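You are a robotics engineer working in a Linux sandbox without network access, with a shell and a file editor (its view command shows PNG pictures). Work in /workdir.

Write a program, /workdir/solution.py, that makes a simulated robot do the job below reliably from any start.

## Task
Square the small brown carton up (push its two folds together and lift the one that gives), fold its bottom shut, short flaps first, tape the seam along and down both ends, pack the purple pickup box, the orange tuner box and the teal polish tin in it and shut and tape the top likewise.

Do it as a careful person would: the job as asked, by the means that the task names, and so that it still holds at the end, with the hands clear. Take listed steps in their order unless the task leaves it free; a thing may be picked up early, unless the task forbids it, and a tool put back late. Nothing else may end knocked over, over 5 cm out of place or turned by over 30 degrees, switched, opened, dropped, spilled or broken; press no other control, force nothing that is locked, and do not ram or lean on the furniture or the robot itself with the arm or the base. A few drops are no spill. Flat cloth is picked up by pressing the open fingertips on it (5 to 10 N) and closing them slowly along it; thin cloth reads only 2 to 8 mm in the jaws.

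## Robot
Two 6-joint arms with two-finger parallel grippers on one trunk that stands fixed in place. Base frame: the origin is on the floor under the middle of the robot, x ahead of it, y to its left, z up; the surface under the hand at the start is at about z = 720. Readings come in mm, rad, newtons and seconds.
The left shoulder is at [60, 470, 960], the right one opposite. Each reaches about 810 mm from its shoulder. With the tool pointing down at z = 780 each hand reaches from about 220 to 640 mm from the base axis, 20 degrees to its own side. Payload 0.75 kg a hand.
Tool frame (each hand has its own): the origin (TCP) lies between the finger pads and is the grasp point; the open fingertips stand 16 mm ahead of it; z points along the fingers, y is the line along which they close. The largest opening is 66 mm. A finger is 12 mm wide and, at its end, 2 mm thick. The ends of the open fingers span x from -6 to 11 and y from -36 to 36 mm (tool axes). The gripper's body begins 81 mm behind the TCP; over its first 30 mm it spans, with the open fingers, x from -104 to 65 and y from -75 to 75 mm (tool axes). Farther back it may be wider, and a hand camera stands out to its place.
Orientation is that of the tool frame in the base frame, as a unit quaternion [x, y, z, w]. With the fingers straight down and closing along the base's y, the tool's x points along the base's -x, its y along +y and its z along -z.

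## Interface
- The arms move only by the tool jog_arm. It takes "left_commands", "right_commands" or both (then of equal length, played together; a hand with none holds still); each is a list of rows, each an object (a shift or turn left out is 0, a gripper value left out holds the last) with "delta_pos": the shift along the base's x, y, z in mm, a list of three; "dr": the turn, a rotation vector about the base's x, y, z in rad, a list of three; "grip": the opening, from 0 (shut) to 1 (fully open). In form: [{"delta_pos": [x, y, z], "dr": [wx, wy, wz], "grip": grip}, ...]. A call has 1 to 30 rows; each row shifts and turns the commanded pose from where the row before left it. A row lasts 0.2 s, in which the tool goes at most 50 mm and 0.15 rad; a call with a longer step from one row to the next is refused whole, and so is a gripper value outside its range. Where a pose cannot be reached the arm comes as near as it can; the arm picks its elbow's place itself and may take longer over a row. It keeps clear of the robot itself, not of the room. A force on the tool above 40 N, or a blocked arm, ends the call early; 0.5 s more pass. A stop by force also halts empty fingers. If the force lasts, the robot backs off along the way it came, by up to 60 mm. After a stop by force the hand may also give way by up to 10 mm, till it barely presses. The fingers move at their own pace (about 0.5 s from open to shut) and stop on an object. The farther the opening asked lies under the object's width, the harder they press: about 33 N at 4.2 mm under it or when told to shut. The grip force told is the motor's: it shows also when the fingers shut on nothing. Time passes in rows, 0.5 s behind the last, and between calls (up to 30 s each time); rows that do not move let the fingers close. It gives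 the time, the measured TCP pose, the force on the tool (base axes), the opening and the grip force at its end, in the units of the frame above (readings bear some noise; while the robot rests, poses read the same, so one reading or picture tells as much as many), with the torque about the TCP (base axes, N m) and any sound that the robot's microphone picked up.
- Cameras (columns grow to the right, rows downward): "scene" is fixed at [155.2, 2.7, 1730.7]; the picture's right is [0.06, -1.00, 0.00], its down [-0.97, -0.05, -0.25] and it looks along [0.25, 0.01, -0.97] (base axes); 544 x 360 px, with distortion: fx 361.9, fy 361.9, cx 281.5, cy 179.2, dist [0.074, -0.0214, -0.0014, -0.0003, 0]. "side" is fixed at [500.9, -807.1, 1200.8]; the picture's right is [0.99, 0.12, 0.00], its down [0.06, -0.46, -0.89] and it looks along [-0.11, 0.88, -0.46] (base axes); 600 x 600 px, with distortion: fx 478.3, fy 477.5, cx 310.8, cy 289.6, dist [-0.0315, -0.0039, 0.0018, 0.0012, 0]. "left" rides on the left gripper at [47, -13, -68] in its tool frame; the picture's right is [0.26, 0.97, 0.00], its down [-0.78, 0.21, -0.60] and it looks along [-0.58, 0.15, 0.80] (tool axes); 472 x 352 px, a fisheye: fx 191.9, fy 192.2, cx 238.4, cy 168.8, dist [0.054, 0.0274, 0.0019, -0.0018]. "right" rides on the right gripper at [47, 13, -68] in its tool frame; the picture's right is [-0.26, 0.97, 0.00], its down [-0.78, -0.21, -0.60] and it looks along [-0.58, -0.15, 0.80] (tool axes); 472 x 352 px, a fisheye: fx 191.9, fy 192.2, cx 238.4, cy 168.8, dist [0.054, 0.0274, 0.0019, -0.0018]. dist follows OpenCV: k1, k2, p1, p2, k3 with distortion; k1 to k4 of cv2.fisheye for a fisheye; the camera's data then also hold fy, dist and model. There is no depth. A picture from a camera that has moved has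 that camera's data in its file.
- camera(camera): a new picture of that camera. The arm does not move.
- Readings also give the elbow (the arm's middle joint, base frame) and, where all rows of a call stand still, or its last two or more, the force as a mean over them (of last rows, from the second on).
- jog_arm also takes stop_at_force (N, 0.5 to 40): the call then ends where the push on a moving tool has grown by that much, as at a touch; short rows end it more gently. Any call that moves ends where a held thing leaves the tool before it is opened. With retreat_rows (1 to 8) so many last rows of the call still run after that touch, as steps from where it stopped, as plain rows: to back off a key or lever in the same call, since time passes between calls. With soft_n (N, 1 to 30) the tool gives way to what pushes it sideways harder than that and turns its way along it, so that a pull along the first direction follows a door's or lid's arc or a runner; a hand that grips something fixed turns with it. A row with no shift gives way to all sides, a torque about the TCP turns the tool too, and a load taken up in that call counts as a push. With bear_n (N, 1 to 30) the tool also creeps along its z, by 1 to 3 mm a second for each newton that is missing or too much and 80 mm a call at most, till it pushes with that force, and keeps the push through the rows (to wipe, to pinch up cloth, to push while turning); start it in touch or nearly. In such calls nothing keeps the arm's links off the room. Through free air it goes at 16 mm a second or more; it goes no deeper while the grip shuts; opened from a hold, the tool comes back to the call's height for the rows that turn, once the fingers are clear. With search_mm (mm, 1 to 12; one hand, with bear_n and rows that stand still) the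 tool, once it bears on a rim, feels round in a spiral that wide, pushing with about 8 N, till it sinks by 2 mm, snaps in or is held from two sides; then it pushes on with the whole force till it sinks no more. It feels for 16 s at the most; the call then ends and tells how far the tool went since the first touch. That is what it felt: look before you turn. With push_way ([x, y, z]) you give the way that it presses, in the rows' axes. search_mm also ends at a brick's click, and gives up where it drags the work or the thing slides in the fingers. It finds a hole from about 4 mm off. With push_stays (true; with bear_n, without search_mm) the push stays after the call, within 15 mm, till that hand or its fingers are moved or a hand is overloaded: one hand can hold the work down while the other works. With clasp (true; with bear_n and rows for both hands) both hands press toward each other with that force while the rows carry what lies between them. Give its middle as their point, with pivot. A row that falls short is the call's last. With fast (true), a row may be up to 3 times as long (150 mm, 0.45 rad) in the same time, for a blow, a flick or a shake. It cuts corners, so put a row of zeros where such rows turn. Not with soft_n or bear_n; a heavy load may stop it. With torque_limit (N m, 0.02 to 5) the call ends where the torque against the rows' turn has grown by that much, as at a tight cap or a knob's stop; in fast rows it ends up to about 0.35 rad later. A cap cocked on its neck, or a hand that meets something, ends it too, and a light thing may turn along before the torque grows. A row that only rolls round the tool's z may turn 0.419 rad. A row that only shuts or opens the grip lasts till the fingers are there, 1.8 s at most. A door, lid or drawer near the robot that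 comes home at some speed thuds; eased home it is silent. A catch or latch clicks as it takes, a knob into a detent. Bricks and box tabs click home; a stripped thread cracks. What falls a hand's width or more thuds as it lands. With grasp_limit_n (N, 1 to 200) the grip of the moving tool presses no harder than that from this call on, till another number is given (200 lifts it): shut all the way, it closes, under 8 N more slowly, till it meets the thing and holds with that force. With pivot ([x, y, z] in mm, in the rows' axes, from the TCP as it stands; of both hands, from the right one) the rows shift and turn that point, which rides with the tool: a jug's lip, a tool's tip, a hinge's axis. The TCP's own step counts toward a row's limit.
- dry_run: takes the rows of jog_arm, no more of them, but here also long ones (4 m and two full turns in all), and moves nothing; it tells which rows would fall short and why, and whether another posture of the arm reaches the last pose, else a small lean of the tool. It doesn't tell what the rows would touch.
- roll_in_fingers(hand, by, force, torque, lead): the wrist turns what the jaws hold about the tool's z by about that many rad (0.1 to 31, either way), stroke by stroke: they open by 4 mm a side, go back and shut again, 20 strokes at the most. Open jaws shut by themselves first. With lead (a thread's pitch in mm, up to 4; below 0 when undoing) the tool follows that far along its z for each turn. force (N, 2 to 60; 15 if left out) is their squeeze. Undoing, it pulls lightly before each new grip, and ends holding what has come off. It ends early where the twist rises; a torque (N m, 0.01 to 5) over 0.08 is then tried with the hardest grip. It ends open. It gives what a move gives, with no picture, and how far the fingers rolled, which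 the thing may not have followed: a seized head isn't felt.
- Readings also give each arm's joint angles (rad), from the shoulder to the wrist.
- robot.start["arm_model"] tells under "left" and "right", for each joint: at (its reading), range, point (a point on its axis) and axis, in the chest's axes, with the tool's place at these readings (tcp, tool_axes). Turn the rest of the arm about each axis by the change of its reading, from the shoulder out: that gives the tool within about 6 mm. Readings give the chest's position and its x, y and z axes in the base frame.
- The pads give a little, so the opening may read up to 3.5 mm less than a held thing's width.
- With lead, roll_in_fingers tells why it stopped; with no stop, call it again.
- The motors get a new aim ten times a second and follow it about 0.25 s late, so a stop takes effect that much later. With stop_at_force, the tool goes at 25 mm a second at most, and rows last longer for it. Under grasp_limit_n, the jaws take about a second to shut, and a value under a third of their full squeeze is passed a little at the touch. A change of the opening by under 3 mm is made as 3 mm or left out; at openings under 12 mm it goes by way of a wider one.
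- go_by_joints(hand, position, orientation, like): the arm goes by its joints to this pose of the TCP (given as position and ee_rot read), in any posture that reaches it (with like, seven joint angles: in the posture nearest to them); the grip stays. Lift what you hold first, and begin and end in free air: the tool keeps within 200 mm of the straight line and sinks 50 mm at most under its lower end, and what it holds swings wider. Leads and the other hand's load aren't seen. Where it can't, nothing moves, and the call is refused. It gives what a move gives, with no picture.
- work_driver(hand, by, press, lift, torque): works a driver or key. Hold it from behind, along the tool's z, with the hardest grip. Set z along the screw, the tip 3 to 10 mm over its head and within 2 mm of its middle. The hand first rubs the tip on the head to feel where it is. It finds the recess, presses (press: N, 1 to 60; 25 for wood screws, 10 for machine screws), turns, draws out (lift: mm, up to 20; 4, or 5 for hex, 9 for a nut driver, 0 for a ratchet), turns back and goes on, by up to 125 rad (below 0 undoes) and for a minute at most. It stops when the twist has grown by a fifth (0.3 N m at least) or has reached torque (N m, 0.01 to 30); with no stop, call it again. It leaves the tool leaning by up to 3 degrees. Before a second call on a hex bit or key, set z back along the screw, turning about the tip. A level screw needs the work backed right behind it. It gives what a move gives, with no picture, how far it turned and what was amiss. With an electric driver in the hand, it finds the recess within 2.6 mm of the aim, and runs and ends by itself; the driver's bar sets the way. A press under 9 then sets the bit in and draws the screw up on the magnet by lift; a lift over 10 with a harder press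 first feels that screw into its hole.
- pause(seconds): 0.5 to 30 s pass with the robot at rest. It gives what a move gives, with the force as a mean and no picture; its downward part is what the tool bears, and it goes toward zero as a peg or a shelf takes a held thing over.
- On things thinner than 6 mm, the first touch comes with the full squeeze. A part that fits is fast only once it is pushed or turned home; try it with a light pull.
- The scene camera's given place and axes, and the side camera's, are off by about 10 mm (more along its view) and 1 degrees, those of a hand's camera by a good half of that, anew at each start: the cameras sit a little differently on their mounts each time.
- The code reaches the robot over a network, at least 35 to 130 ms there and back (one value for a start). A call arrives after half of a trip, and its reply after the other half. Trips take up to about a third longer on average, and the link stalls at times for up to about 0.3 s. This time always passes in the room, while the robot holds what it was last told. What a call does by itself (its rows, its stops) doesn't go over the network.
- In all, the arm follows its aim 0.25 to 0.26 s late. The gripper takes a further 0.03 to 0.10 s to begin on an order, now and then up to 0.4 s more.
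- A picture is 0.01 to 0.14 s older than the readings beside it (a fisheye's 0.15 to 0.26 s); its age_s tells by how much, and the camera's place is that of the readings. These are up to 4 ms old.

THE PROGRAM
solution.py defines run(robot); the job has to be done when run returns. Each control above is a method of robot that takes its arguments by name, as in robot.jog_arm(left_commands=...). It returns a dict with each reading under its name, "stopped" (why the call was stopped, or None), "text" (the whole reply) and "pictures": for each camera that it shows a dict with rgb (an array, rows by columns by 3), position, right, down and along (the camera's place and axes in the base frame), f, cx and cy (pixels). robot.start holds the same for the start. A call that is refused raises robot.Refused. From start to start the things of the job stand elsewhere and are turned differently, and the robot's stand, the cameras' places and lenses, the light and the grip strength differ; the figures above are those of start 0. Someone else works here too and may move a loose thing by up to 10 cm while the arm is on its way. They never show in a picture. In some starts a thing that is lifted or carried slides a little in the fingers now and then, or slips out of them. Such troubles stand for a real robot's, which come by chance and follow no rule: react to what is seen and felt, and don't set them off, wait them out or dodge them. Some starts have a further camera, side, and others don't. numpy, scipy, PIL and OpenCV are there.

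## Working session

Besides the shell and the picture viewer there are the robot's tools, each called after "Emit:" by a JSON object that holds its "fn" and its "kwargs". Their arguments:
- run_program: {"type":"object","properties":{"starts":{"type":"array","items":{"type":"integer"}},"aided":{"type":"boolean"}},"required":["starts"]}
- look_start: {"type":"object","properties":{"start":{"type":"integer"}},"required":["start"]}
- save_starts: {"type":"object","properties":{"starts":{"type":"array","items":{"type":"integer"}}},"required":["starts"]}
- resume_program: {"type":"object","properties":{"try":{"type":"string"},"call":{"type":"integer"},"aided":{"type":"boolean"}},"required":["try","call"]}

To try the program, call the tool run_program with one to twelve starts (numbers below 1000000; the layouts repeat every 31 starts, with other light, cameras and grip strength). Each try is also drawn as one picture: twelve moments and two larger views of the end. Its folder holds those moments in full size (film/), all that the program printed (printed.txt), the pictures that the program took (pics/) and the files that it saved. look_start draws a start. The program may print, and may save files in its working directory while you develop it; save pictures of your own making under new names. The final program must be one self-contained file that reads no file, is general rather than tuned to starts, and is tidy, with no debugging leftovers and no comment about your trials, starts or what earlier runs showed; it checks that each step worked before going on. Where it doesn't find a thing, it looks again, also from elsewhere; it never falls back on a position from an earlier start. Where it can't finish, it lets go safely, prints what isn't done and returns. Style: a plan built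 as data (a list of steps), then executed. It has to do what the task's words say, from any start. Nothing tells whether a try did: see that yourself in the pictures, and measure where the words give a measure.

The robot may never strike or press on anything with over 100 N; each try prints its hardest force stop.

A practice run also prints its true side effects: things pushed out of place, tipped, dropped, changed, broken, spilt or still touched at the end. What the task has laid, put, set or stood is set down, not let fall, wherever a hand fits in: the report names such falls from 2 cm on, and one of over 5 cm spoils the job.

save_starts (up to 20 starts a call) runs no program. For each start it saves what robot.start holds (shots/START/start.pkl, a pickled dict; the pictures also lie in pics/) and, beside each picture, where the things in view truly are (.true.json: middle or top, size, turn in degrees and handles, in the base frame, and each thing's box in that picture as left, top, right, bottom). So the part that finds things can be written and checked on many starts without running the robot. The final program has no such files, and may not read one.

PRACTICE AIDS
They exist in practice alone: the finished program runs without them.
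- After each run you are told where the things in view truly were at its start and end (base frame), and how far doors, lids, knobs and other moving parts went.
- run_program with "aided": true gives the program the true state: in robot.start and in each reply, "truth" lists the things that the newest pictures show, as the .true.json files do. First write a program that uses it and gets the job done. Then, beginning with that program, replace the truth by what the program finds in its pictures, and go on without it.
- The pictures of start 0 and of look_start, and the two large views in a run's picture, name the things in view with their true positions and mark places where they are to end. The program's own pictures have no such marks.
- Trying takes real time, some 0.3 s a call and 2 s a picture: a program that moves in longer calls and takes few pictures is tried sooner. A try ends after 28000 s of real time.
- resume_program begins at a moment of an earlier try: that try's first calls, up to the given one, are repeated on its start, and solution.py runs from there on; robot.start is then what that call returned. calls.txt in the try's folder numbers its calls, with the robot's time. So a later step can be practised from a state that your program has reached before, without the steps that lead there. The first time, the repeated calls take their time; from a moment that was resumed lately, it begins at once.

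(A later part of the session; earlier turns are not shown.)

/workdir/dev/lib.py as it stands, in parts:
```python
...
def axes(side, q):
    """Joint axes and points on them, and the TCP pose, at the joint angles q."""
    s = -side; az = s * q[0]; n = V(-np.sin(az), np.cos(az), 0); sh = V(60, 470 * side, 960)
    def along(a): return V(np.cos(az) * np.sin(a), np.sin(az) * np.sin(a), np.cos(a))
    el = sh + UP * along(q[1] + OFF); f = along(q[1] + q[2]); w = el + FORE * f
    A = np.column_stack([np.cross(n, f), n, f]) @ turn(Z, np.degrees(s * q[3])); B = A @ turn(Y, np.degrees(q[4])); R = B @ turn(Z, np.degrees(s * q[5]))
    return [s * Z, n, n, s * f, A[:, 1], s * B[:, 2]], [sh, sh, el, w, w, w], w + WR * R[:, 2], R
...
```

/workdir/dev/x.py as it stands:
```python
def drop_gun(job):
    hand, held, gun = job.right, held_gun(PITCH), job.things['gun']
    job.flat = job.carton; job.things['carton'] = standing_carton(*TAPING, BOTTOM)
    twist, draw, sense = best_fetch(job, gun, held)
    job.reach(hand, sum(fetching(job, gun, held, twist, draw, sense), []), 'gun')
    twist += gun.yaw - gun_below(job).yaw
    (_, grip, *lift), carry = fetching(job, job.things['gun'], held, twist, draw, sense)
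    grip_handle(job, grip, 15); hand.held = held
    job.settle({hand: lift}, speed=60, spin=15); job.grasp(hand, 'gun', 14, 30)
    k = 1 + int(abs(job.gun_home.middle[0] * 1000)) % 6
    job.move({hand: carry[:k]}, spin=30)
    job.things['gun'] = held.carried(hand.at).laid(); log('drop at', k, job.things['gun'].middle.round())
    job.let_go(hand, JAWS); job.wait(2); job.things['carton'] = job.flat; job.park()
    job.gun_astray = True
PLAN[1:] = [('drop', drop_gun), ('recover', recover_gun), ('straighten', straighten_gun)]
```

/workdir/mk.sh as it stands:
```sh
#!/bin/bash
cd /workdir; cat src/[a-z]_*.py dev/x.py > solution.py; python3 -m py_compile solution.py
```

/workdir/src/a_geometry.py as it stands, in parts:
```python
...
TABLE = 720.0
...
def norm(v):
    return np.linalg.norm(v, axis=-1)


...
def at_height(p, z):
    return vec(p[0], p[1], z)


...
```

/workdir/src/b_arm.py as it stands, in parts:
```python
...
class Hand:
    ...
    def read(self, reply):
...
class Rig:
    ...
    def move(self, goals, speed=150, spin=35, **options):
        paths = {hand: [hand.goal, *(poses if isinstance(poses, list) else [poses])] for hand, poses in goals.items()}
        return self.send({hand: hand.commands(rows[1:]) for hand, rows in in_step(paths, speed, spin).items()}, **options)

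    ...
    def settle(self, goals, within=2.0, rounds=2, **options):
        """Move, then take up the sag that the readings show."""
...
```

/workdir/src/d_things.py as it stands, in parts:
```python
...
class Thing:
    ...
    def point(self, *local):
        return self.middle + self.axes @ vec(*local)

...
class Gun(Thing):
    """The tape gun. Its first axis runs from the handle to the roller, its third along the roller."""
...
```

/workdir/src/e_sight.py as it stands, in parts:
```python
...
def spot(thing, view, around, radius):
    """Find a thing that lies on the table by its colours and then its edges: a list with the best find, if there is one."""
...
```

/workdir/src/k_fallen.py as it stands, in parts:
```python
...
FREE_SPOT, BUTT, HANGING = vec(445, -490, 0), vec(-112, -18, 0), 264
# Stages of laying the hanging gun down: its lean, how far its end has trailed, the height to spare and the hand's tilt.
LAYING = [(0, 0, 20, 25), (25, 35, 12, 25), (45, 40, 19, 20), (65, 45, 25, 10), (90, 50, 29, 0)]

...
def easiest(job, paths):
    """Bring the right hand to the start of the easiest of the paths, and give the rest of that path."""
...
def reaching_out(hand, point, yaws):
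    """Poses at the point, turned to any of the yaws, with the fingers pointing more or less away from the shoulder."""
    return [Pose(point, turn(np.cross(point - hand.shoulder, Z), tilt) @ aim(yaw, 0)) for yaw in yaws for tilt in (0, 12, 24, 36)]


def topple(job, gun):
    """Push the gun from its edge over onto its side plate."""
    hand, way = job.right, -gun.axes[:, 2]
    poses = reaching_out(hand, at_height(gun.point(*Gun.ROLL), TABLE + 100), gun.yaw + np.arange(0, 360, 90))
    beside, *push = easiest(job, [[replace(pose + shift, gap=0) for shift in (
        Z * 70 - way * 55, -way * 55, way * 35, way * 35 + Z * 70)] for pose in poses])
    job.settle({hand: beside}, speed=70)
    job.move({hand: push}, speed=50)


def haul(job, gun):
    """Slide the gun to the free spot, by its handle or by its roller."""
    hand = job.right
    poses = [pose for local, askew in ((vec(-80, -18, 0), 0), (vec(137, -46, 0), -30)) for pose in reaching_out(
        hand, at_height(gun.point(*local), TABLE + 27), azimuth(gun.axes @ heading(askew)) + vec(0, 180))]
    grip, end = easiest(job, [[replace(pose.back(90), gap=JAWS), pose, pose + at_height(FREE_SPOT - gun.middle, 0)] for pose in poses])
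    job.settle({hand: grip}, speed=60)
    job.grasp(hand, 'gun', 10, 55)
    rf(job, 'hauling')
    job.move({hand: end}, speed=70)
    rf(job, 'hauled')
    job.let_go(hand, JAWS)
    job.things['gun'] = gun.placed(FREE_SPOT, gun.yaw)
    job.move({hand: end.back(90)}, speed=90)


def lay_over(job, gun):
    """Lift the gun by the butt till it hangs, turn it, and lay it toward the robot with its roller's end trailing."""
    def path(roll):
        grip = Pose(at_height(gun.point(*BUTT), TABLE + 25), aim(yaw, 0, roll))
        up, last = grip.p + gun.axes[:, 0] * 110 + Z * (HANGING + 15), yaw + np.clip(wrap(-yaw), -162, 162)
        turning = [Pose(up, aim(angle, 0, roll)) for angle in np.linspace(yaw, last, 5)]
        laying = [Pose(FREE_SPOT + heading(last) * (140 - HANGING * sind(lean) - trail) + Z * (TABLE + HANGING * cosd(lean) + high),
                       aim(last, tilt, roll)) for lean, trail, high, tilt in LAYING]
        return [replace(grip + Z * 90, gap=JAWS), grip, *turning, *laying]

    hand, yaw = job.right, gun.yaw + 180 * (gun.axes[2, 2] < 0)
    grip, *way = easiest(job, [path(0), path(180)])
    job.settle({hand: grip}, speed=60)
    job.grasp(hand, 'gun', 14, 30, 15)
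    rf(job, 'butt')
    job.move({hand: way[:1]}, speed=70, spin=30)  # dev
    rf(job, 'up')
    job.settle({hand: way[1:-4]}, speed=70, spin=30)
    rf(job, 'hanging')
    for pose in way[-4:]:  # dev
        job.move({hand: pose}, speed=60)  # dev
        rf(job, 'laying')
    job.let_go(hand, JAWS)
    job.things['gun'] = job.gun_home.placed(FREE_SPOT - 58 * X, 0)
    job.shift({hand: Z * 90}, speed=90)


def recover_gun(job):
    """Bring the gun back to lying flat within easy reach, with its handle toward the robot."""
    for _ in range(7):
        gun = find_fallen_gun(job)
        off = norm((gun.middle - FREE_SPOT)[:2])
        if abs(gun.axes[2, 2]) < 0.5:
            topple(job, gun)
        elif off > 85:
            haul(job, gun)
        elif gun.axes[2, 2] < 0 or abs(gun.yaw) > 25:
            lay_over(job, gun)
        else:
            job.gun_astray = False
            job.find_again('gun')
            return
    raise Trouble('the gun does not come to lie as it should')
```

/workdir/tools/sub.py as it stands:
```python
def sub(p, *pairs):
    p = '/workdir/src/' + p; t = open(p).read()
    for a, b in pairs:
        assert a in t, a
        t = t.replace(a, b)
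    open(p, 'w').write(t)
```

Emit:
{"fn": "run_program", "kwargs": {"starts": [80,81,83,84,85,86,87,88], "aided": true}}

```text
start 80: the program ran to its end; ended at 266 s after 148 calls; force stops 0; side effects: tape gun on the floor; picture: runs/088_start80/film.png
truly, at the start (base frame, mm): small brown carton middle [448.0, -109.0, 722.0], turned -104.0 degrees; purple pickup box middle [551.0, 174.0, 749.0], turned -96.0 degrees; small brown carton inside top [405.0, -98.0, 793.0], turned -104.0 degrees; orange tuner box middle [457.0, 189.0, 751.0], turned -103.0 degrees; teal polish tin middle [363.0, 205.0, 754.0], turned -99.0 degrees; small brown carton back bottom flap middle [330.0, -223.0, 731.0], turned to 0.0 degrees (shut 90.0, open 0.0); small brown carton front bottom flap middle [364.0, -88.0, 722.0], turned to 0.0 degrees (shut 90.0, open 0.0); order board middle [457.0, 189.0, 724.0], turned -99.0 degrees; small brown carton left bottom flap middle [377.0, -55.0, 728.0], turned to 0.0 degrees (shut 90.0, open 0.0); small brown carton right bottom flap middle [325.0, -258.0, 724.0], turned to -0.0 degrees (shut 90.0, open 0.0); small brown carton back wall middle [413.0, -245.0, 731.0], turned to 178.0 degrees (shut 90.0, open 0.0); small brown carton left wall middle [457.0, -75.0, 728.0], turned to 2.0 degrees (shut 90.0, open 0.0); small brown carton back top flap middle [497.0, -266.0, 731.0], turned to 0.0 degrees (shut 90.0, open 0.0); small brown carton front top flap middle [532.0, -130.0, 722.0], turned to 0.0 degrees (shut 90.0, open 0.0); small brown carton left top flap middle [536.0, -95.0, 728.0], turned to 0.0 degrees (shut 90.0, open 0.0)
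truly, at the end (base frame, mm): small brown carton middle [448.0, -109.0, 722.0], turned -104.0 degrees; purple pickup box middle [551.0, 174.0, 749.0], turned -96.0 degrees; small brown carton inside top [405.0, -98.0, 793.0], turned -104.0 degrees; orange tuner box middle [457.0, 189.0, 751.0], turned -103.0 degrees; teal polish tin middle [363.0, 205.0, 754.0], turned -99.0 degrees; blue flannel middle [780.0, -601.0, 737.0], its own corners [[750.0, -528.0, 721.0], [706.0, -629.0, 722.0], [803.0, -697.0, 727.0], [854.0, -521.0, 723.0]], 30% lying open
truly, parts that move: small brown carton back bottom flap turns from 90 (shut) to 0 (open) degrees: 0 at the start, 0 to 0 on the way, 0 at the end; small brown carton front bottom flap turns from 90 (shut) to 0 (open) degrees: 0 at the start, 0 to 0 on the way, 0 at the end; small brown carton left bottom flap turns from 90 (shut) to 0 (open) degrees: 0 at the start, 0 to 0 on the way, 0 at the end; small brown carton right bottom flap turns from 90 (shut) to 0 (open) degrees: -0 at the start, -0 to -0 on the way, -0 at the end; small brown carton back wall turns from 90 (shut) to 0 (open) degrees: 178 at the start, 178 to 178 on the way, 178 at the end; small brown carton left wall turns from 90 (shut) to 0 (open) degrees: 2 at the start, 2 to 2 on the way, 2 at the end; small brown carton back top flap turns from 90 (shut) to 0 (open) degrees: 0 at the start, 0 to 0 on the way, 0 at the end; small brown carton front top flap turns from 90 (shut) to 0 (open) degrees: 0 at the start, 0 to 0 on the way, 0 at the end

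start 81: the program ran to its end; ended at 299 s after 155 calls; force stops 0; side effects: none; picture: runs/088_start81/film.png
truly, at the start (base frame, mm): small brown carton middle [410.0, -25.0, 722.0], turned -90.0 degrees; purple pickup box middle [392.0, 341.0, 749.0], turned 32.0 degrees; small brown carton inside top [365.0, -25.0, 793.0], turned -90.0 degrees; orange tuner box middle [437.0, 258.0, 751.0], turned 25.0 degrees; teal polish tin middle [483.0, 174.0, 754.0], turned 29.0 degrees; order board middle [437.0, 258.0, 724.0], turned 29.0 degrees; small brown carton front bottom flap middle [324.0, -25.0, 722.0], turned to 0.0 degrees (shut 90.0, open 0.0); small brown carton left bottom flap middle [328.0, 10.0, 728.0], turned to 0.0 degrees (shut 90.0, open 0.0); small brown carton left wall middle [410.0, 10.0, 728.0], turned to 2.0 degrees (shut 90.0, open 0.0); small brown carton back bottom flap middle [324.0, -165.0, 731.0], turned to 0.0 degrees (shut 90.0, open 0.0); small brown carton back wall middle [410.0, -165.0, 731.0], turned to 178.0 degrees (shut 90.0, open 0.0); small brown carton right bottom flap middle [328.0, -200.0, 724.0], turned to -0.0 degrees (shut 90.0, open 0.0); small brown carton right wall middle [410.0, -200.0, 724.0], turned to 2.0 degrees (shut 90.0, open 0.0); small brown carton left top flap middle [492.0, 10.0, 728.0], turned to 0.0 degrees (shut 90.0, open 0.0); small brown carton front top flap middle [496.0, -25.0, 722.0], turned to 0.0 degrees (shut 90.0, open 0.0); small brown carton back top flap middle [496.0, -165.0, 731.0], turned to 0.0 degrees (shut 90.0, open 0.0)
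truly, at the end (base frame, mm): small brown carton middle [410.0, -25.0, 722.0], turned -90.0 degrees; purple pickup box middle [392.0, 341.0, 749.0], turned 32.0 degrees; small brown carton inside top [365.0, -25.0, 793.0], turned -90.0 degrees; orange tuner box middle [437.0, 258.0, 751.0], turned 25.0 degrees; teal polish tin middle [483.0, 174.0, 754.0], turned 29.0 degrees; red tape gun middle [404.0, -403.0, 749.0], turned -7.0 degrees
truly, parts that move: small brown carton front bottom flap turns from 90 (shut) to 0 (open) degrees: 0 at the start, 0 to 0 on the way, 0 at the end; small brown carton left bottom flap turns from 90 (shut) to 0 (open) degrees: 0 at the start, 0 to 0 on the way, 0 at the end; small brown carton left wall turns from 90 (shut) to 0 (open) degrees: 2 at the start, 2 to 2 on the way, 2 at the end; small brown carton back bottom flap turns from 90 (shut) to 0 (open) degrees: 0 at the start, 0 to 0 on the way, 0 at the end; small brown carton back wall turns from 90 (shut) to 0 (open) degrees: 178 at the start, 178 to 178 on the way, 178 at the end; small brown carton right bottom flap turns from 90 (shut) to 0 (open) degrees: -0 at the start, -0 to -0 on the way, -0 at the end; small brown carton right wall turns from 90 (shut) to 0 (open) degrees: 2 at the start, 2 to 2 on the way, 2 at the end; small brown carton left top flap turns from 90 (shut) to 0 (open) degrees: 0 at the start, 0 to 0 on the way, 0 at the end

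start 83: the program ran to its end; ended at 231 s after 120 calls; force stops 0; side effects: none; picture: runs/088_start83/film.png
truly, at the start (base frame, mm): purple pickup box middle [401.0, 253.0, 749.0], turned 5.0 degrees; small brown carton inside top [440.0, -164.0, 793.0], turned -87.0 degrees; orange tuner box middle [404.0, 158.0, 751.0], turned -2.0 degrees; teal polish tin middle [406.0, 63.0, 754.0], turned 2.0 degrees; order board middle [404.0, 158.0, 724.0], turned 2.0 degrees; small brown carton left bottom flap middle [400.0, -131.0, 728.0], turned to 0.0 degrees (shut 90.0, open 0.0); small brown carton front bottom flap middle [398.0, -166.0, 722.0], turned to 0.0 degrees (shut 90.0, open 0.0); small brown carton back bottom flap middle [405.0, -306.0, 731.0], turned to 0.0 degrees (shut 90.0, open 0.0); small brown carton left wall middle [482.0, -126.0, 728.0], turned to 2.0 degrees (shut 90.0, open 0.0); small brown carton right bottom flap middle [411.0, -341.0, 724.0], turned to -0.0 degrees (shut 90.0, open 0.0); small brown carton back wall middle [491.0, -301.0, 731.0], turned to 178.0 degrees (shut 90.0, open 0.0); small brown carton left top flap middle [565.0, -122.0, 728.0], turned to 0.0 degrees (shut 90.0, open 0.0); small brown carton right wall middle [493.0, -337.0, 724.0], turned to 2.0 degrees (shut 90.0, open 0.0); small brown carton front top flap middle [570.0, -157.0, 722.0], turned to 0.0 degrees (shut 90.0, open 0.0); small brown carton back top flap middle [578.0, -297.0, 731.0], turned to 0.0 degrees (shut 90.0, open 0.0)
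truly, at the end (base frame, mm): purple pickup box middle [401.0, 253.0, 749.0], turned 5.0 degrees; small brown carton inside top [430.0, -147.0, 797.0], turned -101.0 degrees; orange tuner box middle [404.0, 158.0, 751.0], turned -2.0 degrees; teal polish tin middle [406.0, 63.0, 754.0], turned 2.0 degrees; blue flannel middle [780.0, -601.0, 737.0], its own corners [[750.0, -528.0, 721.0], [706.0, -629.0, 722.0], [803.0, -697.0, 727.0], [854.0, -521.0, 723.0]], 30% lying open; red tape gun middle [522.0, -317.0, 759.0], turned -132.0 degrees; small brown carton right top flap middle [520.0, -341.0, 722.0], turned to 0.2 degrees (shut 90.0, open 0.0)
truly, parts that move: small brown carton left bottom flap turns from 90 (shut) to 0 (open) degrees: 0 at the start, 0 to 0 on the way, -0 at the end; small brown carton front bottom flap turns from 90 (shut) to 0 (open) degrees: 0 at the start, 0 to 0 on the way, 0 at the end; small brown carton back bottom flap turns from 90 (shut) to 0 (open) degrees: 0 at the start, 0 to 0 on the way, 0 at the end; small brown carton left wall turns from 90 (shut) to 0 (open) degrees: 2 at the start, 2 to 2 on the way, 2 at the end; small brown carton right bottom flap turns from 90 (shut) to 0 (open) degrees: -0 at the start, -0 to 0.1 on the way, 0.1 at the end; small brown carton back wall turns from 90 (shut) to 0 (open) degrees: 178 at the start, 178 to 178 on the way, 178 at the end; small brown carton left top flap turns from 90 (shut) to 0 (open) degrees: 0 at the start, -0.2 to 0.4 on the way, -0.2 at the end; small brown carton right wall turns from 90 (shut) to 0 (open) degrees: 2 at the start, 2 to 2 on the way, 2 at the end

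start 84: the program ran to its end; ended at 294 s after 157 calls; force stops 0; side effects: none; picture: runs/088_start84/film.png
truly, at the start (base frame, mm): small brown carton middle [466.0, -117.0, 722.0], turned -115.0 degrees; purple pickup box middle [604.0, 149.0, 749.0], turned -140.0 degrees; small brown carton inside top [425.0, -99.0, 793.0], turned -115.0 degrees; orange tuner box middle [547.0, 225.0, 751.0], turned -147.0 degrees; teal polish tin middle [490.0, 300.0, 754.0], turned -143.0 degrees; small brown carton back bottom flap middle [329.0, -208.0, 731.0], turned to 0.0 degrees (shut 90.0, open 0.0); small brown carton front bottom flap middle [387.0, -81.0, 722.0], turned to 0.0 degrees (shut 90.0, open 0.0); small brown carton left bottom flap middle [406.0, -51.0, 728.0], turned to 0.0 degrees (shut 90.0, open 0.0); order board middle [547.0, 225.0, 724.0], turned -143.0 degrees; small brown carton right bottom flap middle [318.0, -242.0, 724.0], turned to -0.0 degrees (shut 90.0, open 0.0); small brown carton back wall middle [407.0, -244.0, 731.0], turned to 178.0 degrees (shut 90.0, open 0.0); small brown carton left wall middle [480.0, -85.0, 728.0], turned to 2.0 degrees (shut 90.0, open 0.0); small brown carton right wall middle [392.0, -276.0, 724.0], turned to 2.0 degrees (shut 90.0, open 0.0); small brown carton back top flap middle [485.0, -280.0, 731.0], turned to 0.0 degrees (shut 90.0, open 0.0); small brown carton front top flap middle [544.0, -153.0, 722.0], turned to 0.0 degrees (shut 90.0, open 0.0); small brown carton left top flap middle [555.0, -120.0, 728.0], turned to 0.0 degrees (shut 90.0, open 0.0)
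truly, at the end (base frame, mm): purple pickup box middle [604.0, 149.0, 749.0], turned -140.0 degrees; small brown carton inside top [425.0, -91.0, 793.0], turned -116.0 degrees; orange tuner box middle [547.0, 225.0, 751.0], turned -147.0 degrees; teal polish tin middle [490.0, 300.0, 754.0], turned -143.0 degrees; red tape gun middle [464.0, -464.0, 749.0], turned 21.0 degrees
truly, parts that move: small brown carton back bottom flap turns from 90 (shut) to 0 (open) degrees: 0 at the start, -0.1 to 0 on the way, -0.1 at the end; small brown carton front bottom flap turns from 90 (shut) to 0 (open) degrees: 0 at the start, 0 to 0.3 on the way, 0.3 at the end; small brown carton left bottom flap turns from 90 (shut) to 0 (open) degrees: 0 at the start, 0 to 0 on the way, 0 at the end; small brown carton right bottom flap turns from 90 (shut) to 0 (open) degrees: -0 at the start, -0 to 0.4 on the way, 0.4 at the end; small brown carton back wall turns from 90 (shut) to 0 (open) degrees: 178 at the start, 178 to 178 on the way, 178 at the end; small brown carton left wall turns from 90 (shut) to 0 (open) degrees: 2 at the start, 2 to 2 on the way, 2 at the end; small brown carton right wall turns from 90 (shut) to 0 (open) degrees: 2 at the start, 2 to 2 on the way, 2 at the end; small brown carton back top flap turns from 90 (shut) to 0 (open) degrees: 0 at the start, 0 to 0.3 on the way, 0.3 at the end

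start 85: the program ran to its end; ended at 182 s after 94 calls; force stops 0; side effects: none; picture: runs/088_start85/film.png
truly, at the start (base frame, mm): small brown carton middle [413.0, -207.0, 722.0], turned -103.0 degrees; purple pickup box middle [481.0, 12.0, 749.0], turned -161.0 degrees; small brown carton inside top [370.0, -198.0, 793.0], turned -103.0 degrees; orange tuner box middle [454.0, 103.0, 751.0], turned -168.0 degrees; teal polish tin middle [427.0, 194.0, 754.0], turned -164.0 degrees; small brown carton back wall middle [382.0, -344.0, 731.0], turned to 178.0 degrees (shut 90.0, open 0.0); small brown carton left wall middle [421.0, -173.0, 728.0], turned to 2.0 degrees (shut 90.0, open 0.0); small brown carton front bottom flap middle [329.0, -188.0, 722.0], turned to 0.0 degrees (shut 90.0, open 0.0); small brown carton left bottom flap middle [340.0, -155.0, 728.0], turned to 0.0 degrees (shut 90.0, open 0.0); small brown carton back bottom flap middle [298.0, -325.0, 731.0], turned to 0.0 degrees (shut 90.0, open 0.0); small brown carton left top flap middle [501.0, -191.0, 728.0], turned to 0.0 degrees (shut 90.0, open 0.0); small brown carton front top flap middle [497.0, -226.0, 722.0], turned to 0.0 degrees (shut 90.0, open 0.0); small brown carton back top flap middle [467.0, -363.0, 731.0], turned to 0.0 degrees (shut 90.0, open 0.0); order board middle [454.0, 103.0, 724.0], turned -164.0 degrees; red tape gun middle [371.0, -564.0, 749.0], turned 21.0 degrees
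truly, at the end (base frame, mm): small brown carton middle [411.0, -206.0, 725.0], turned -102.0 degrees; purple pickup box middle [481.0, 12.0, 749.0], turned -161.0 degrees; small brown carton inside top [367.0, -199.0, 797.0], turned -102.0 degrees; orange tuner box middle [454.0, 103.0, 751.0], turned -168.0 degrees; teal polish tin middle [427.0, 194.0, 754.0], turned -164.0 degrees; small brown carton right bottom flap middle [294.0, -359.0, 722.0], turned to 0.3 degrees (shut 90.0, open 0.0); small brown carton right wall middle [374.0, -377.0, 722.0], turned to 2.0 degrees (shut 90.0, open 0.0); small brown carton back bottom flap middle [297.0, -324.0, 729.0], turned to 0.1 degrees (shut 90.0, open 0.0); red tape gun middle [389.0, -445.0, 754.0], turned 17.0 degrees; small brown carton back wall middle [382.0, -343.0, 729.0], turned to 178.0 degrees (shut 90.0, open 0.0); small brown carton back top flap middle [466.0, -361.0, 729.0], turned to 0.4 degrees (shut 90.0, open 0.0); small brown carton front bottom flap middle [327.0, -188.0, 725.0], turned to -0.0 degrees (shut 90.0, open 0.0); small brown carton left bottom flap middle [338.0, -154.0, 733.0], turned to 0.1 degrees (shut 90.0, open 0.0); small brown carton left wall middle [419.0, -172.0, 733.0], turned to 2.0 degrees (shut 90.0, open 0.0); small brown carton front top flap middle [496.0, -224.0, 726.0], turned to 0.8 degrees (shut 90.0, open 0.0); small brown carton left top flap middle [499.0, -189.0, 733.0], turned to -0.8 degrees (shut 90.0, open 0.0)
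truly, parts that move: small brown carton back wall turns from 90 (shut) to 0 (open) degrees: 178 at the start, 178 to 178 on the way, 178 at the end; small brown carton left wall turns from 90 (shut) to 0 (open) degrees: 2 at the start, 2 to 2 on the way, 2 at the end; small brown carton front bottom flap turns from 90 (shut) to 0 (open) degrees: 0 at the start, 0 to 0 on the way, -0 at the end; small brown carton left bottom flap turns from 90 (shut) to 0 (open) degrees: 0 at the start, 0 to 0.1 on the way, 0.1 at the end; small brown carton back bottom flap turns from 90 (shut) to 0 (open) degrees: 0 at the start, 0 to 0.1 on the way, 0.1 at the end; small brown carton left top flap turns from 90 (shut) to 0 (open) degrees: 0 at the start, -0.8 to 0 on the way, -0.8 at the end; small brown carton front top flap turns from 90 (shut) to 0 (open) degrees: 0 at the start, 0 to 0.8 on the way, 0.8 at the end; small brown carton back top flap turns from 90 (shut) to 0 (open) degrees: 0 at the start, 0 to 0.4 on the way, 0.4 at the end

start 86: the program ran to its end; ended at 254 s after 133 calls; force stops 0; side effects: none; picture: runs/088_start86/film.png
truly, at the start (base frame, mm): small brown carton middle [387.0, -121.0, 722.0], turned -78.0 degrees; purple pickup box middle [378.0, 148.0, 749.0], turned 77.0 degrees; small brown carton inside top [344.0, -130.0, 793.0], turned -78.0 degrees; orange tuner box middle [469.0, 123.0, 751.0], turned 70.0 degrees; teal polish tin middle [560.0, 97.0, 754.0], turned 74.0 degrees; small brown carton back wall middle [417.0, -257.0, 731.0], turned to 178.0 degrees (shut 90.0, open 0.0); small brown carton back bottom flap middle [333.0, -276.0, 731.0], turned to 0.0 degrees (shut 90.0, open 0.0); small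 brown carton right bottom flap middle [344.0, -309.0, 724.0], turned to -0.0 degrees (shut 90.0, open 0.0); small brown carton back top flap middle [501.0, -239.0, 731.0], turned to 0.0 degrees (shut 90.0, open 0.0); small brown carton right top flap middle [505.0, -274.0, 724.0], turned to -0.0 degrees (shut 90.0, open 0.0); order board middle [469.0, 123.0, 724.0], turned 74.0 degrees; small brown carton front bottom flap middle [303.0, -139.0, 722.0], turned to 0.0 degrees (shut 90.0, open 0.0); small brown carton left wall middle [380.0, -86.0, 728.0], turned to 2.0 degrees (shut 90.0, open 0.0); small brown carton left bottom flap middle [299.0, -104.0, 728.0], turned to 0.0 degrees (shut 90.0, open 0.0); small brown carton front top flap middle [472.0, -102.0, 722.0], turned to 0.0 degrees (shut 90.0, open 0.0); small brown carton left top flap middle [460.0, -69.0, 728.0], turned to 0.0 degrees (shut 90.0, open 0.0)
truly, at the end (base frame, mm): purple pickup box middle [378.0, 148.0, 749.0], turned 77.0 degrees; small brown carton inside top [344.0, -130.0, 793.0], turned -78.0 degrees; orange tuner box middle [469.0, 123.0, 751.0], turned 70.0 degrees; teal polish tin middle [560.0, 97.0, 754.0], turned 74.0 degrees; red tape gun middle [371.0, -474.0, 749.0], turned -1.0 degrees; small brown carton right bottom flap middle [344.0, -309.0, 724.0], turned to -0.0 degrees (shut 90.0, open 0.0)
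truly, parts that move: small brown carton back wall turns from 90 (shut) to 0 (open) degrees: 178 at the start, 178 to 178 on the way, 178 at the end; small brown carton back bottom flap turns from 90 (shut) to 0 (open) degrees: 0 at the start, 0 to 0 on the way, 0 at the end; small brown carton right bottom flap turns from 90 (shut) to 0 (open) degrees: -0 at the start, -0 to -0 on the way, -0 at the end; small brown carton back top flap turns from 90 (shut) to 0 (open) degrees: 0 at the start, 0 to 0 on the way, 0 at the end; small brown carton right top flap turns from 90 (shut) to 0 (open) degrees: -0 at the start, -0 to -0 on the way, -0 at the end; small brown carton front bottom flap turns from 90 (shut) to 0 (open) degrees: 0 at the start, 0 to 0 on the way, 0 at the end; small brown carton left wall turns from 90 (shut) to 0 (open) degrees: 2 at the start, 2 to 2 on the way, 2 at the end; small brown carton left bottom flap turns from 90 (shut) to 0 (open) degrees: 0 at the start, 0 to 0 on the way, 0 at the end

start 87: the program ran to its end; ended at 272 s after 138 calls; force stops 0; side effects: none; picture: runs/088_start87/film.png
truly, at the start (base frame, mm): small brown carton middle [439.0, -120.0, 722.0], turned -58.0 degrees; purple pickup box middle [420.0, 182.0, 749.0], turned 122.0 degrees; small brown carton inside top [401.0, -143.0, 793.0], turned -58.0 degrees; orange tuner box middle [503.0, 229.0, 751.0], turned 115.0 degrees; teal polish tin middle [586.0, 275.0, 754.0], turned 119.0 degrees; small brown carton back bottom flap middle [439.0, -284.0, 731.0], turned to 0.0 degrees (shut 90.0, open 0.0); small brown carton back wall middle [512.0, -239.0, 731.0], turned to 178.0 degrees (shut 90.0, open 0.0); small brown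 carton right bottom flap middle [460.0, -312.0, 724.0], turned to -0.0 degrees (shut 90.0, open 0.0); small brown carton front bottom flap middle [365.0, -165.0, 722.0], turned to 0.0 degrees (shut 90.0, open 0.0); small brown carton left bottom flap middle [350.0, -133.0, 728.0], turned to 0.0 degrees (shut 90.0, open 0.0); small brown carton left wall middle [420.0, -90.0, 728.0], turned to 2.0 degrees (shut 90.0, open 0.0); small brown carton back top flap middle [586.0, -193.0, 731.0], turned to 0.0 degrees (shut 90.0, open 0.0); small brown carton front top flap middle [512.0, -74.0, 722.0], turned to 0.0 degrees (shut 90.0, open 0.0); small brown carton left top flap middle [490.0, -47.0, 728.0], turned to 0.0 degrees (shut 90.0, open 0.0); red tape gun middle [446.0, -543.0, 749.0], turned -12.0 degrees; carton leaflet middle [812.0, -212.0, 853.0], turned -104.0 degrees
truly, at the end (base frame, mm): small brown carton middle [438.0, -119.0, 722.0], turned -58.0 degrees; purple pickup box middle [420.0, 182.0, 749.0], turned 122.0 degrees; small brown carton inside top [400.0, -142.0, 794.0], turned -58.0 degrees; orange tuner box middle [503.0, 229.0, 751.0], turned 115.0 degrees; teal polish tin middle [586.0, 275.0, 754.0], turned 119.0 degrees; red tape gun middle [441.0, -523.0, 749.0], turned 5.0 degrees
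truly, parts that move: small brown carton back bottom flap turns from 90 (shut) to 0 (open) degrees: 0 at the start, 0 to 0.5 on the way, 0.5 at the end; small brown carton back wall turns from 90 (shut) to 0 (open) degrees: 178 at the start, 178 to 178 on the way, 178 at the end; small brown carton right bottom flap turns from 90 (shut) to 0 (open) degrees: -0 at the start, -0.1 to -0 on the way, -0.1 at the end; small brown carton front bottom flap turns from 90 (shut) to 0 (open) degrees: 0 at the start, 0 to 0 on the way, -0 at the end; small brown carton left bottom flap turns from 90 (shut) to 0 (open) degrees: 0 at the start, 0 to 0.2 on the way, 0.2 at the end; small brown carton left wall turns from 90 (shut) to 0 (open) degrees: 2 at the start, 2 to 2 on the way, 2 at the end; small brown carton back top flap turns from 90 (shut) to 0 (open) degrees: 0 at the start, 0 to 0.1 on the way, 0.1 at the end; small brown carton front top flap turns from 90 (shut) to 0 (open) degrees: 0 at the start, 0 to 0 on the way, 0 at the end

start 88: the program ran to its end; ended at 205 s after 106 calls; force stops 0; side effects: none; picture: runs/088_start88/film.png
truly, at the start (base frame, mm): small brown carton middle [327.0, -172.0, 722.0], turned -69.0 degrees; purple pickup box middle [476.0, 259.0, 749.0], turned -19.0 degrees; small brown carton inside top [285.0, -188.0, 793.0], turned -69.0 degrees; orange tuner box middle [440.0, 171.0, 751.0], turned -26.0 degrees; teal polish tin middle [404.0, 83.0, 754.0], turned -22.0 degrees; order board middle [440.0, 171.0, 724.0], turned -22.0 degrees; small brown carton back wall middle [377.0, -302.0, 731.0], turned to 178.0 degrees (shut 90.0, open 0.0); small brown carton back bottom flap middle [296.0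, -333.0, 731.0], turned to 0.0 degrees (shut 90.0, open 0.0); small brown carton left wall middle [315.0, -139.0, 728.0], turned to 2.0 degrees (shut 90.0, open 0.0); small brown carton back top flap middle [458.0, -271.0, 731.0], turned to 0.0 degrees (shut 90.0, open 0.0); small brown carton left top flap middle [392.0, -109.0, 728.0], turned to 0.0 degrees (shut 90.0, open 0.0); small brown carton front bottom flap middle [246.0, -203.0, 722.0], turned to 0.0 degrees (shut 90.0, open 0.0); small brown carton left bottom flap middle [238.0, -168.0, 728.0], turned to 0.0 degrees (shut 90.0, open 0.0); small brown carton front top flap middle [408.0, -141.0, 722.0], turned to 0.0 degrees (shut 90.0, open 0.0); small brown carton right top flap middle [467.0, -306.0, 724.0], turned to -0.0 degrees (shut 90.0, open 0.0); red tape gun middle [347.0, -520.0, 749.0], turned 7.0 degrees
truly, at the end (base frame, mm): small brown carton middle [271.0, -95.0, 722.0], turned -61.0 degrees; purple pickup box middle [476.0, 259.0, 749.0], turned -19.0 degrees; small brown carton inside top [232.0, -117.0, 793.0], turned -61.0 degrees; orange tuner box middle [440.0, 171.0, 751.0], turned -26.0 degrees; teal polish tin middle [404.0, 83.0, 754.0], turned -22.0 degrees; blue flannel middle [682.0, -603.0, 735.0], its own corners [[650.0, -532.0, 721.0], [605.0, -629.0, 722.0], [702.0, -698.0, 726.0], [752.0, -497.0, 725.0]], 33% lying open; red tape gun middle [712.0, -425.0, 749.0], turned 149.0 degrees
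truly, parts that move: small brown carton back wall turns from 90 (shut) to 0 (open) degrees: 178 at the start, 178 to 178 on the way, 178 at the end; small brown carton back bottom flap turns from 90 (shut) to 0 (open) degrees: 0 at the start, 0 to 0.2 on the way, 0.2 at the end; small brown carton left wall turns from 90 (shut) to 0 (open) degrees: 2 at the start, 2 to 2 on the way, 2 at the end; small brown carton back top flap turns from 90 (shut) to 0 (open) degrees: 0 at the start, 0 to 0 on the way, -0 at the end; small brown carton left top flap turns from 90 (shut) to 0 (open) degrees: 0 at the start, 0 to 0 on the way, 0 at the end; small brown carton front bottom flap turns from 90 (shut) to 0 (open) degrees: 0 at the start, 0 to 0 on the way, 0 at the end; small brown carton left bottom flap turns from 90 (shut) to 0 (open) degrees: 0 at the start, 0 to 0 on the way, 0 at the end; small brown carton front top flap turns from 90 (shut) to 0 (open) degrees: 0 at the start, 0 to 0 on the way, 0 at the end
```

```bash
cd /workdir; for s in 80 81 83 85 86 88; do echo "#$s"; sed -n '/== 2/,$p' runs/088_start$s/log.txt | grep -v "look gun\|fallen\|^[0-9]* ==" | cut -c1-135 | head -24; done
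```

```text
#80
85 found [297 -461 19 -9 0] T [307 -465 759 11 100] H [228 -477 707] 
85  easiest -1.0 [315 -396 820] [0 0 -1] 313.0
99 found [322 -512 2 -9 0] T [329 -512 761 3 90] H [242 -516 723] 
99  easiest -1.0 [359 -456 820] [0 0 -1] 338.0
113 found [322 -570 -13 -9 0] T [327 -572 761 -12 90] H [242 -554 723] 
113  easiest -1.0 [372 -525 820] [0 0 -1] 349.6
128 found [321 -634 -30 -9 0] T [312 -627 761 -27 90] H [234 -588 723] 
128  easiest -1.0 [382 -606 820] [0 0 -1] 373.0
134  ! heard: thud
148  l e[-4 -1 3] f[1 0 0] r e[-3 -1 -10] f[3 -1 0] C[428 -175 726] d-104 th2
#81
85 found [701 -441 -169 0 -10] T [696 -444 748 -168 175] H [791 -442 743] 
85  easiest -1.0 [576 -514 747] [0 0 -1] 523.7
90 hauling p[573 -513 744] e[-3 0 -3] f[6 -1 -1] o26 T [695 -440 749 -168 175] H [790 -438 746] 
91 hauled p[319 -560 755] e[-1 3 8] f[2 -1 -4] o25 T [444 -493 751 -171 171] H [538 -495 744] 
103 found [446 -496 -169 0 -10] T [444 -501 747 -172 176] H [539 -505 741] 
103  easiest -1.0 [560 -492 745] [0 0 -1] 505.6
108 butt p[561 -491 746] e[2 1 1] f[2 -1 0] o22 T [444 -499 747 -166 176] H [539 -494 741] 
109 up p[459 -514 1024] e[7 -1 0] f[0 0 -7] o22 T [442 -497 896 -174 93] H [451 -514 990] 
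112 hanging p[585 -489 1005] e[0 1 1] f[-4 -1 -6] o22 T [608 -471 877 -3 77] H [588 -487 969] 
113 laying p[440 -489 983] e[1 1 12] f[4 0 -1] o22 T [489 -473 863 -4 64] H [448 -487 947] 
114 laying p[357 -488 941] e[-1 2 15] f[3 -1 -2] o22 T [438 -472 842 -2 45] H [372 -487 908] 
115 laying p[300 -490 872] e[-1 0 15] f[1 -1 0] o22 T [402 -472 805 0 25] H [317 -488 845] 
116 laying p[270 -489 766] e[-1 1 17] f[0 -2 5] o22 T [383 -469 749 0 1] H [290 -487 748] 
128 found [382 -466 0 0 10] T [383 -469 749 0 0] H [289 -487 749] 
146 slid R[-377 129 -29] L90 t57 y0 in [6 2 1] [0 -41 1] e[1 0 -1] f[-2 -3 2] o22 C[412 -94] d-90 [0 0]
#83
85 found [690 -318 -98 -9 0] T [694 -326 769 -97 90] H [705 -233 752] 
85  easiest 1.0 [739 -364 820] [0.6 0.1 -0.8] 577.7
100 found [596 -310 -95 -9 0] T [600 -314 772 -93 90] H [605 -220 759] 
100  easiest -0.9 [648 -353 820] [0.4 0.1 -0.9] 530.2
120  l e[-6 0 -5] f[0 0 0] r e[-3 0 -10] f[2 -1 0] C[456 -218 728] d-101 tip2 th2
#85
86 found [391 -440 15 0 -10] T [389 -445 754 17 174] H [295 -456 744] 
86  easiest 0.9 [278 -453 745] [0 0 -1] 495.2
89  ! right hand out of reach, approached as far as the arm can: row 6 (row 6: the arm would meet the robot's body; short by 8.0 mm and
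89 FAILED Trouble('a pose was out of reach') [('lay_over', 2613), ('settle', 375), ('move', 361)] 
94  l e[-2 6 3] f[0 0 0] r e[0 0 0] f[2 -1 2] C[397 -268 727] d-102 tip2 th2
#86
86 found [613 -445 -127 0 -10] T [613 -453 747 -130 176] H [685 -392 741] 
86  easiest -1.0 [567 -582 747] [0 0 -1] 525.2
90 hauling p[567 -584 746] e[0 -2 -1] f[-2 0 1] o24 T [613 -452 748 -129 177] H [685 -390 744] 
91 hauled p[400 -626 750] e[1 1 3] f[5 -1 -1] o22 T [447 -494 749 -129 177] H [519 -432 745] 
103 found [450 -493 -126 0 -10] T [450 -497 747 -129 176] H [522 -435 741] 
103  easiest -1.0 [530 -412 745] [0 0 -1] 495.1
108 butt p[528 -414 743] e[-2 -2 -2] f[3 0 0] o22 T [449 -496 747 -126 176] H [518 -430 741] 
109 up p[472 -503 1021] e[6 -1 -3] f[1 0 -6] o22 T [441 -513 903 -140 96] H [462 -517 996] 
112 hanging p[585 -490 1004] e[0 0 0] f[1 -1 -5] o22 T [609 -477 886 -1 73] H [581 -494 976] 
113 laying p[440 -490 987] e[1 0 15] f[4 0 -1] o22 T [466 -477 870 -1 72] H [436 -493 959] 
114 laying p[359 -489 946] e[1 1 20] f[2 0 1] o22 T [423 -478 848 -3 49] H [361 -492 918] 
115 laying p[300 -491 874] e[-1 -1 18] f[0 0 1] o22 T [390 -478 808 -1 25] H [305 -493 849] 
116 laying p[269 -489 769] e[-2 1 20] f[2 0 7] o22 T [372 -474 749 -1 0] H [278 -491 749] 
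128 found [371 -468 0 0 10] T [371 -474 749 -1 0] H [278 -490 749] 
#88
86 found [673 -540 161 -9 0] T [667 -538 770 161 88] H [756 -569 753] 
86  easiest -0.9 [619 -579 820] [0.4 0 -0.9] 519.8
101 found [723 -431 150 0 10] T [712 -425 749 149 0] H [801 -458 749] 
101  easiest 2.4 [628 -322 747] [0.2 0.1 -1] 545.3
101 FAILED Trouble('the right hand has no room for its next move') [('haul', 2590), ('easiest', 2566), ('reach', 1352)] 
106  l e[7 0 4] f[0 1 0] r e[-2 -1 -12] f[3 -2 0] C[312 -156 727] d-61 th2
```

```bash
cd /workdir; python3 - <<'E'
exec(open('/workdir/tools/sub.py').read())
s=open('/workdir/src/k_fallen.py').read()
a=s.index("def topple("); b=s.index("def haul(")
s=s[:a]+'''def topple(job, gun):
    """Tip the gun off its edge with a rising push: onto its side plate, unless that leads well away from the free spot."""
    hand, way = job.right, gun.axes[:, 2] * np.sign(gun.axes[:, 2] @ (FREE_SPOT - gun.middle) - 80)
    poses = reaching_out(hand, at_height(gun.point(*Gun.ROLL), TABLE + 106), gun.yaw + np.arange(0, 360, 90))
    beside, *push = easiest(job, [[replace(pose + (way * ahead + Z * up), gap=0) for ahead, up in (
        (-55, 60), (-55, -30), (45, 25), (45, 60))] for pose in poses])
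    job.settle({hand: beside}, speed=70)
    job.move({hand: push}, speed=50)


'''+s[b:]
s=s.replace("[(0, 0, 20, 25), (25, 35, 12, 25), (45, 40, 19, 20), (65, 45, 25, 10), (90, 50, 29, 0)]","[(0, 0, 25, 25), (25, 12, 12, 25), (45, 15, 17, 20), (65, 15, 22, 10), (90, 15, 26, 0)]")
s=s.replace("(140 - HANGING","(125 - HANGING").replace("FREE_SPOT - 58 * X","FREE_SPOT - 40 * X")
s=s.replace("job.settle({hand: way[1:-4]}","job.move({hand: way[1:-4]}")
s=s.replace("""        off = norm((gun.middle - FREE_SPOT)[:2])
""","""        ready = gun.axes[2, 2] > 0.5 and abs(gun.yaw) < 25
""").replace("elif off > 85:","elif norm((gun.middle - FREE_SPOT)[:2]) > (90 if ready else 45):").replace("elif gun.axes[2, 2] < 0 or abs(gun.yaw) > 25:","elif not ready:")
open('/workdir/src/k_fallen.py','w').write(s)
E
./mk.sh
```

```text
(no output)
```

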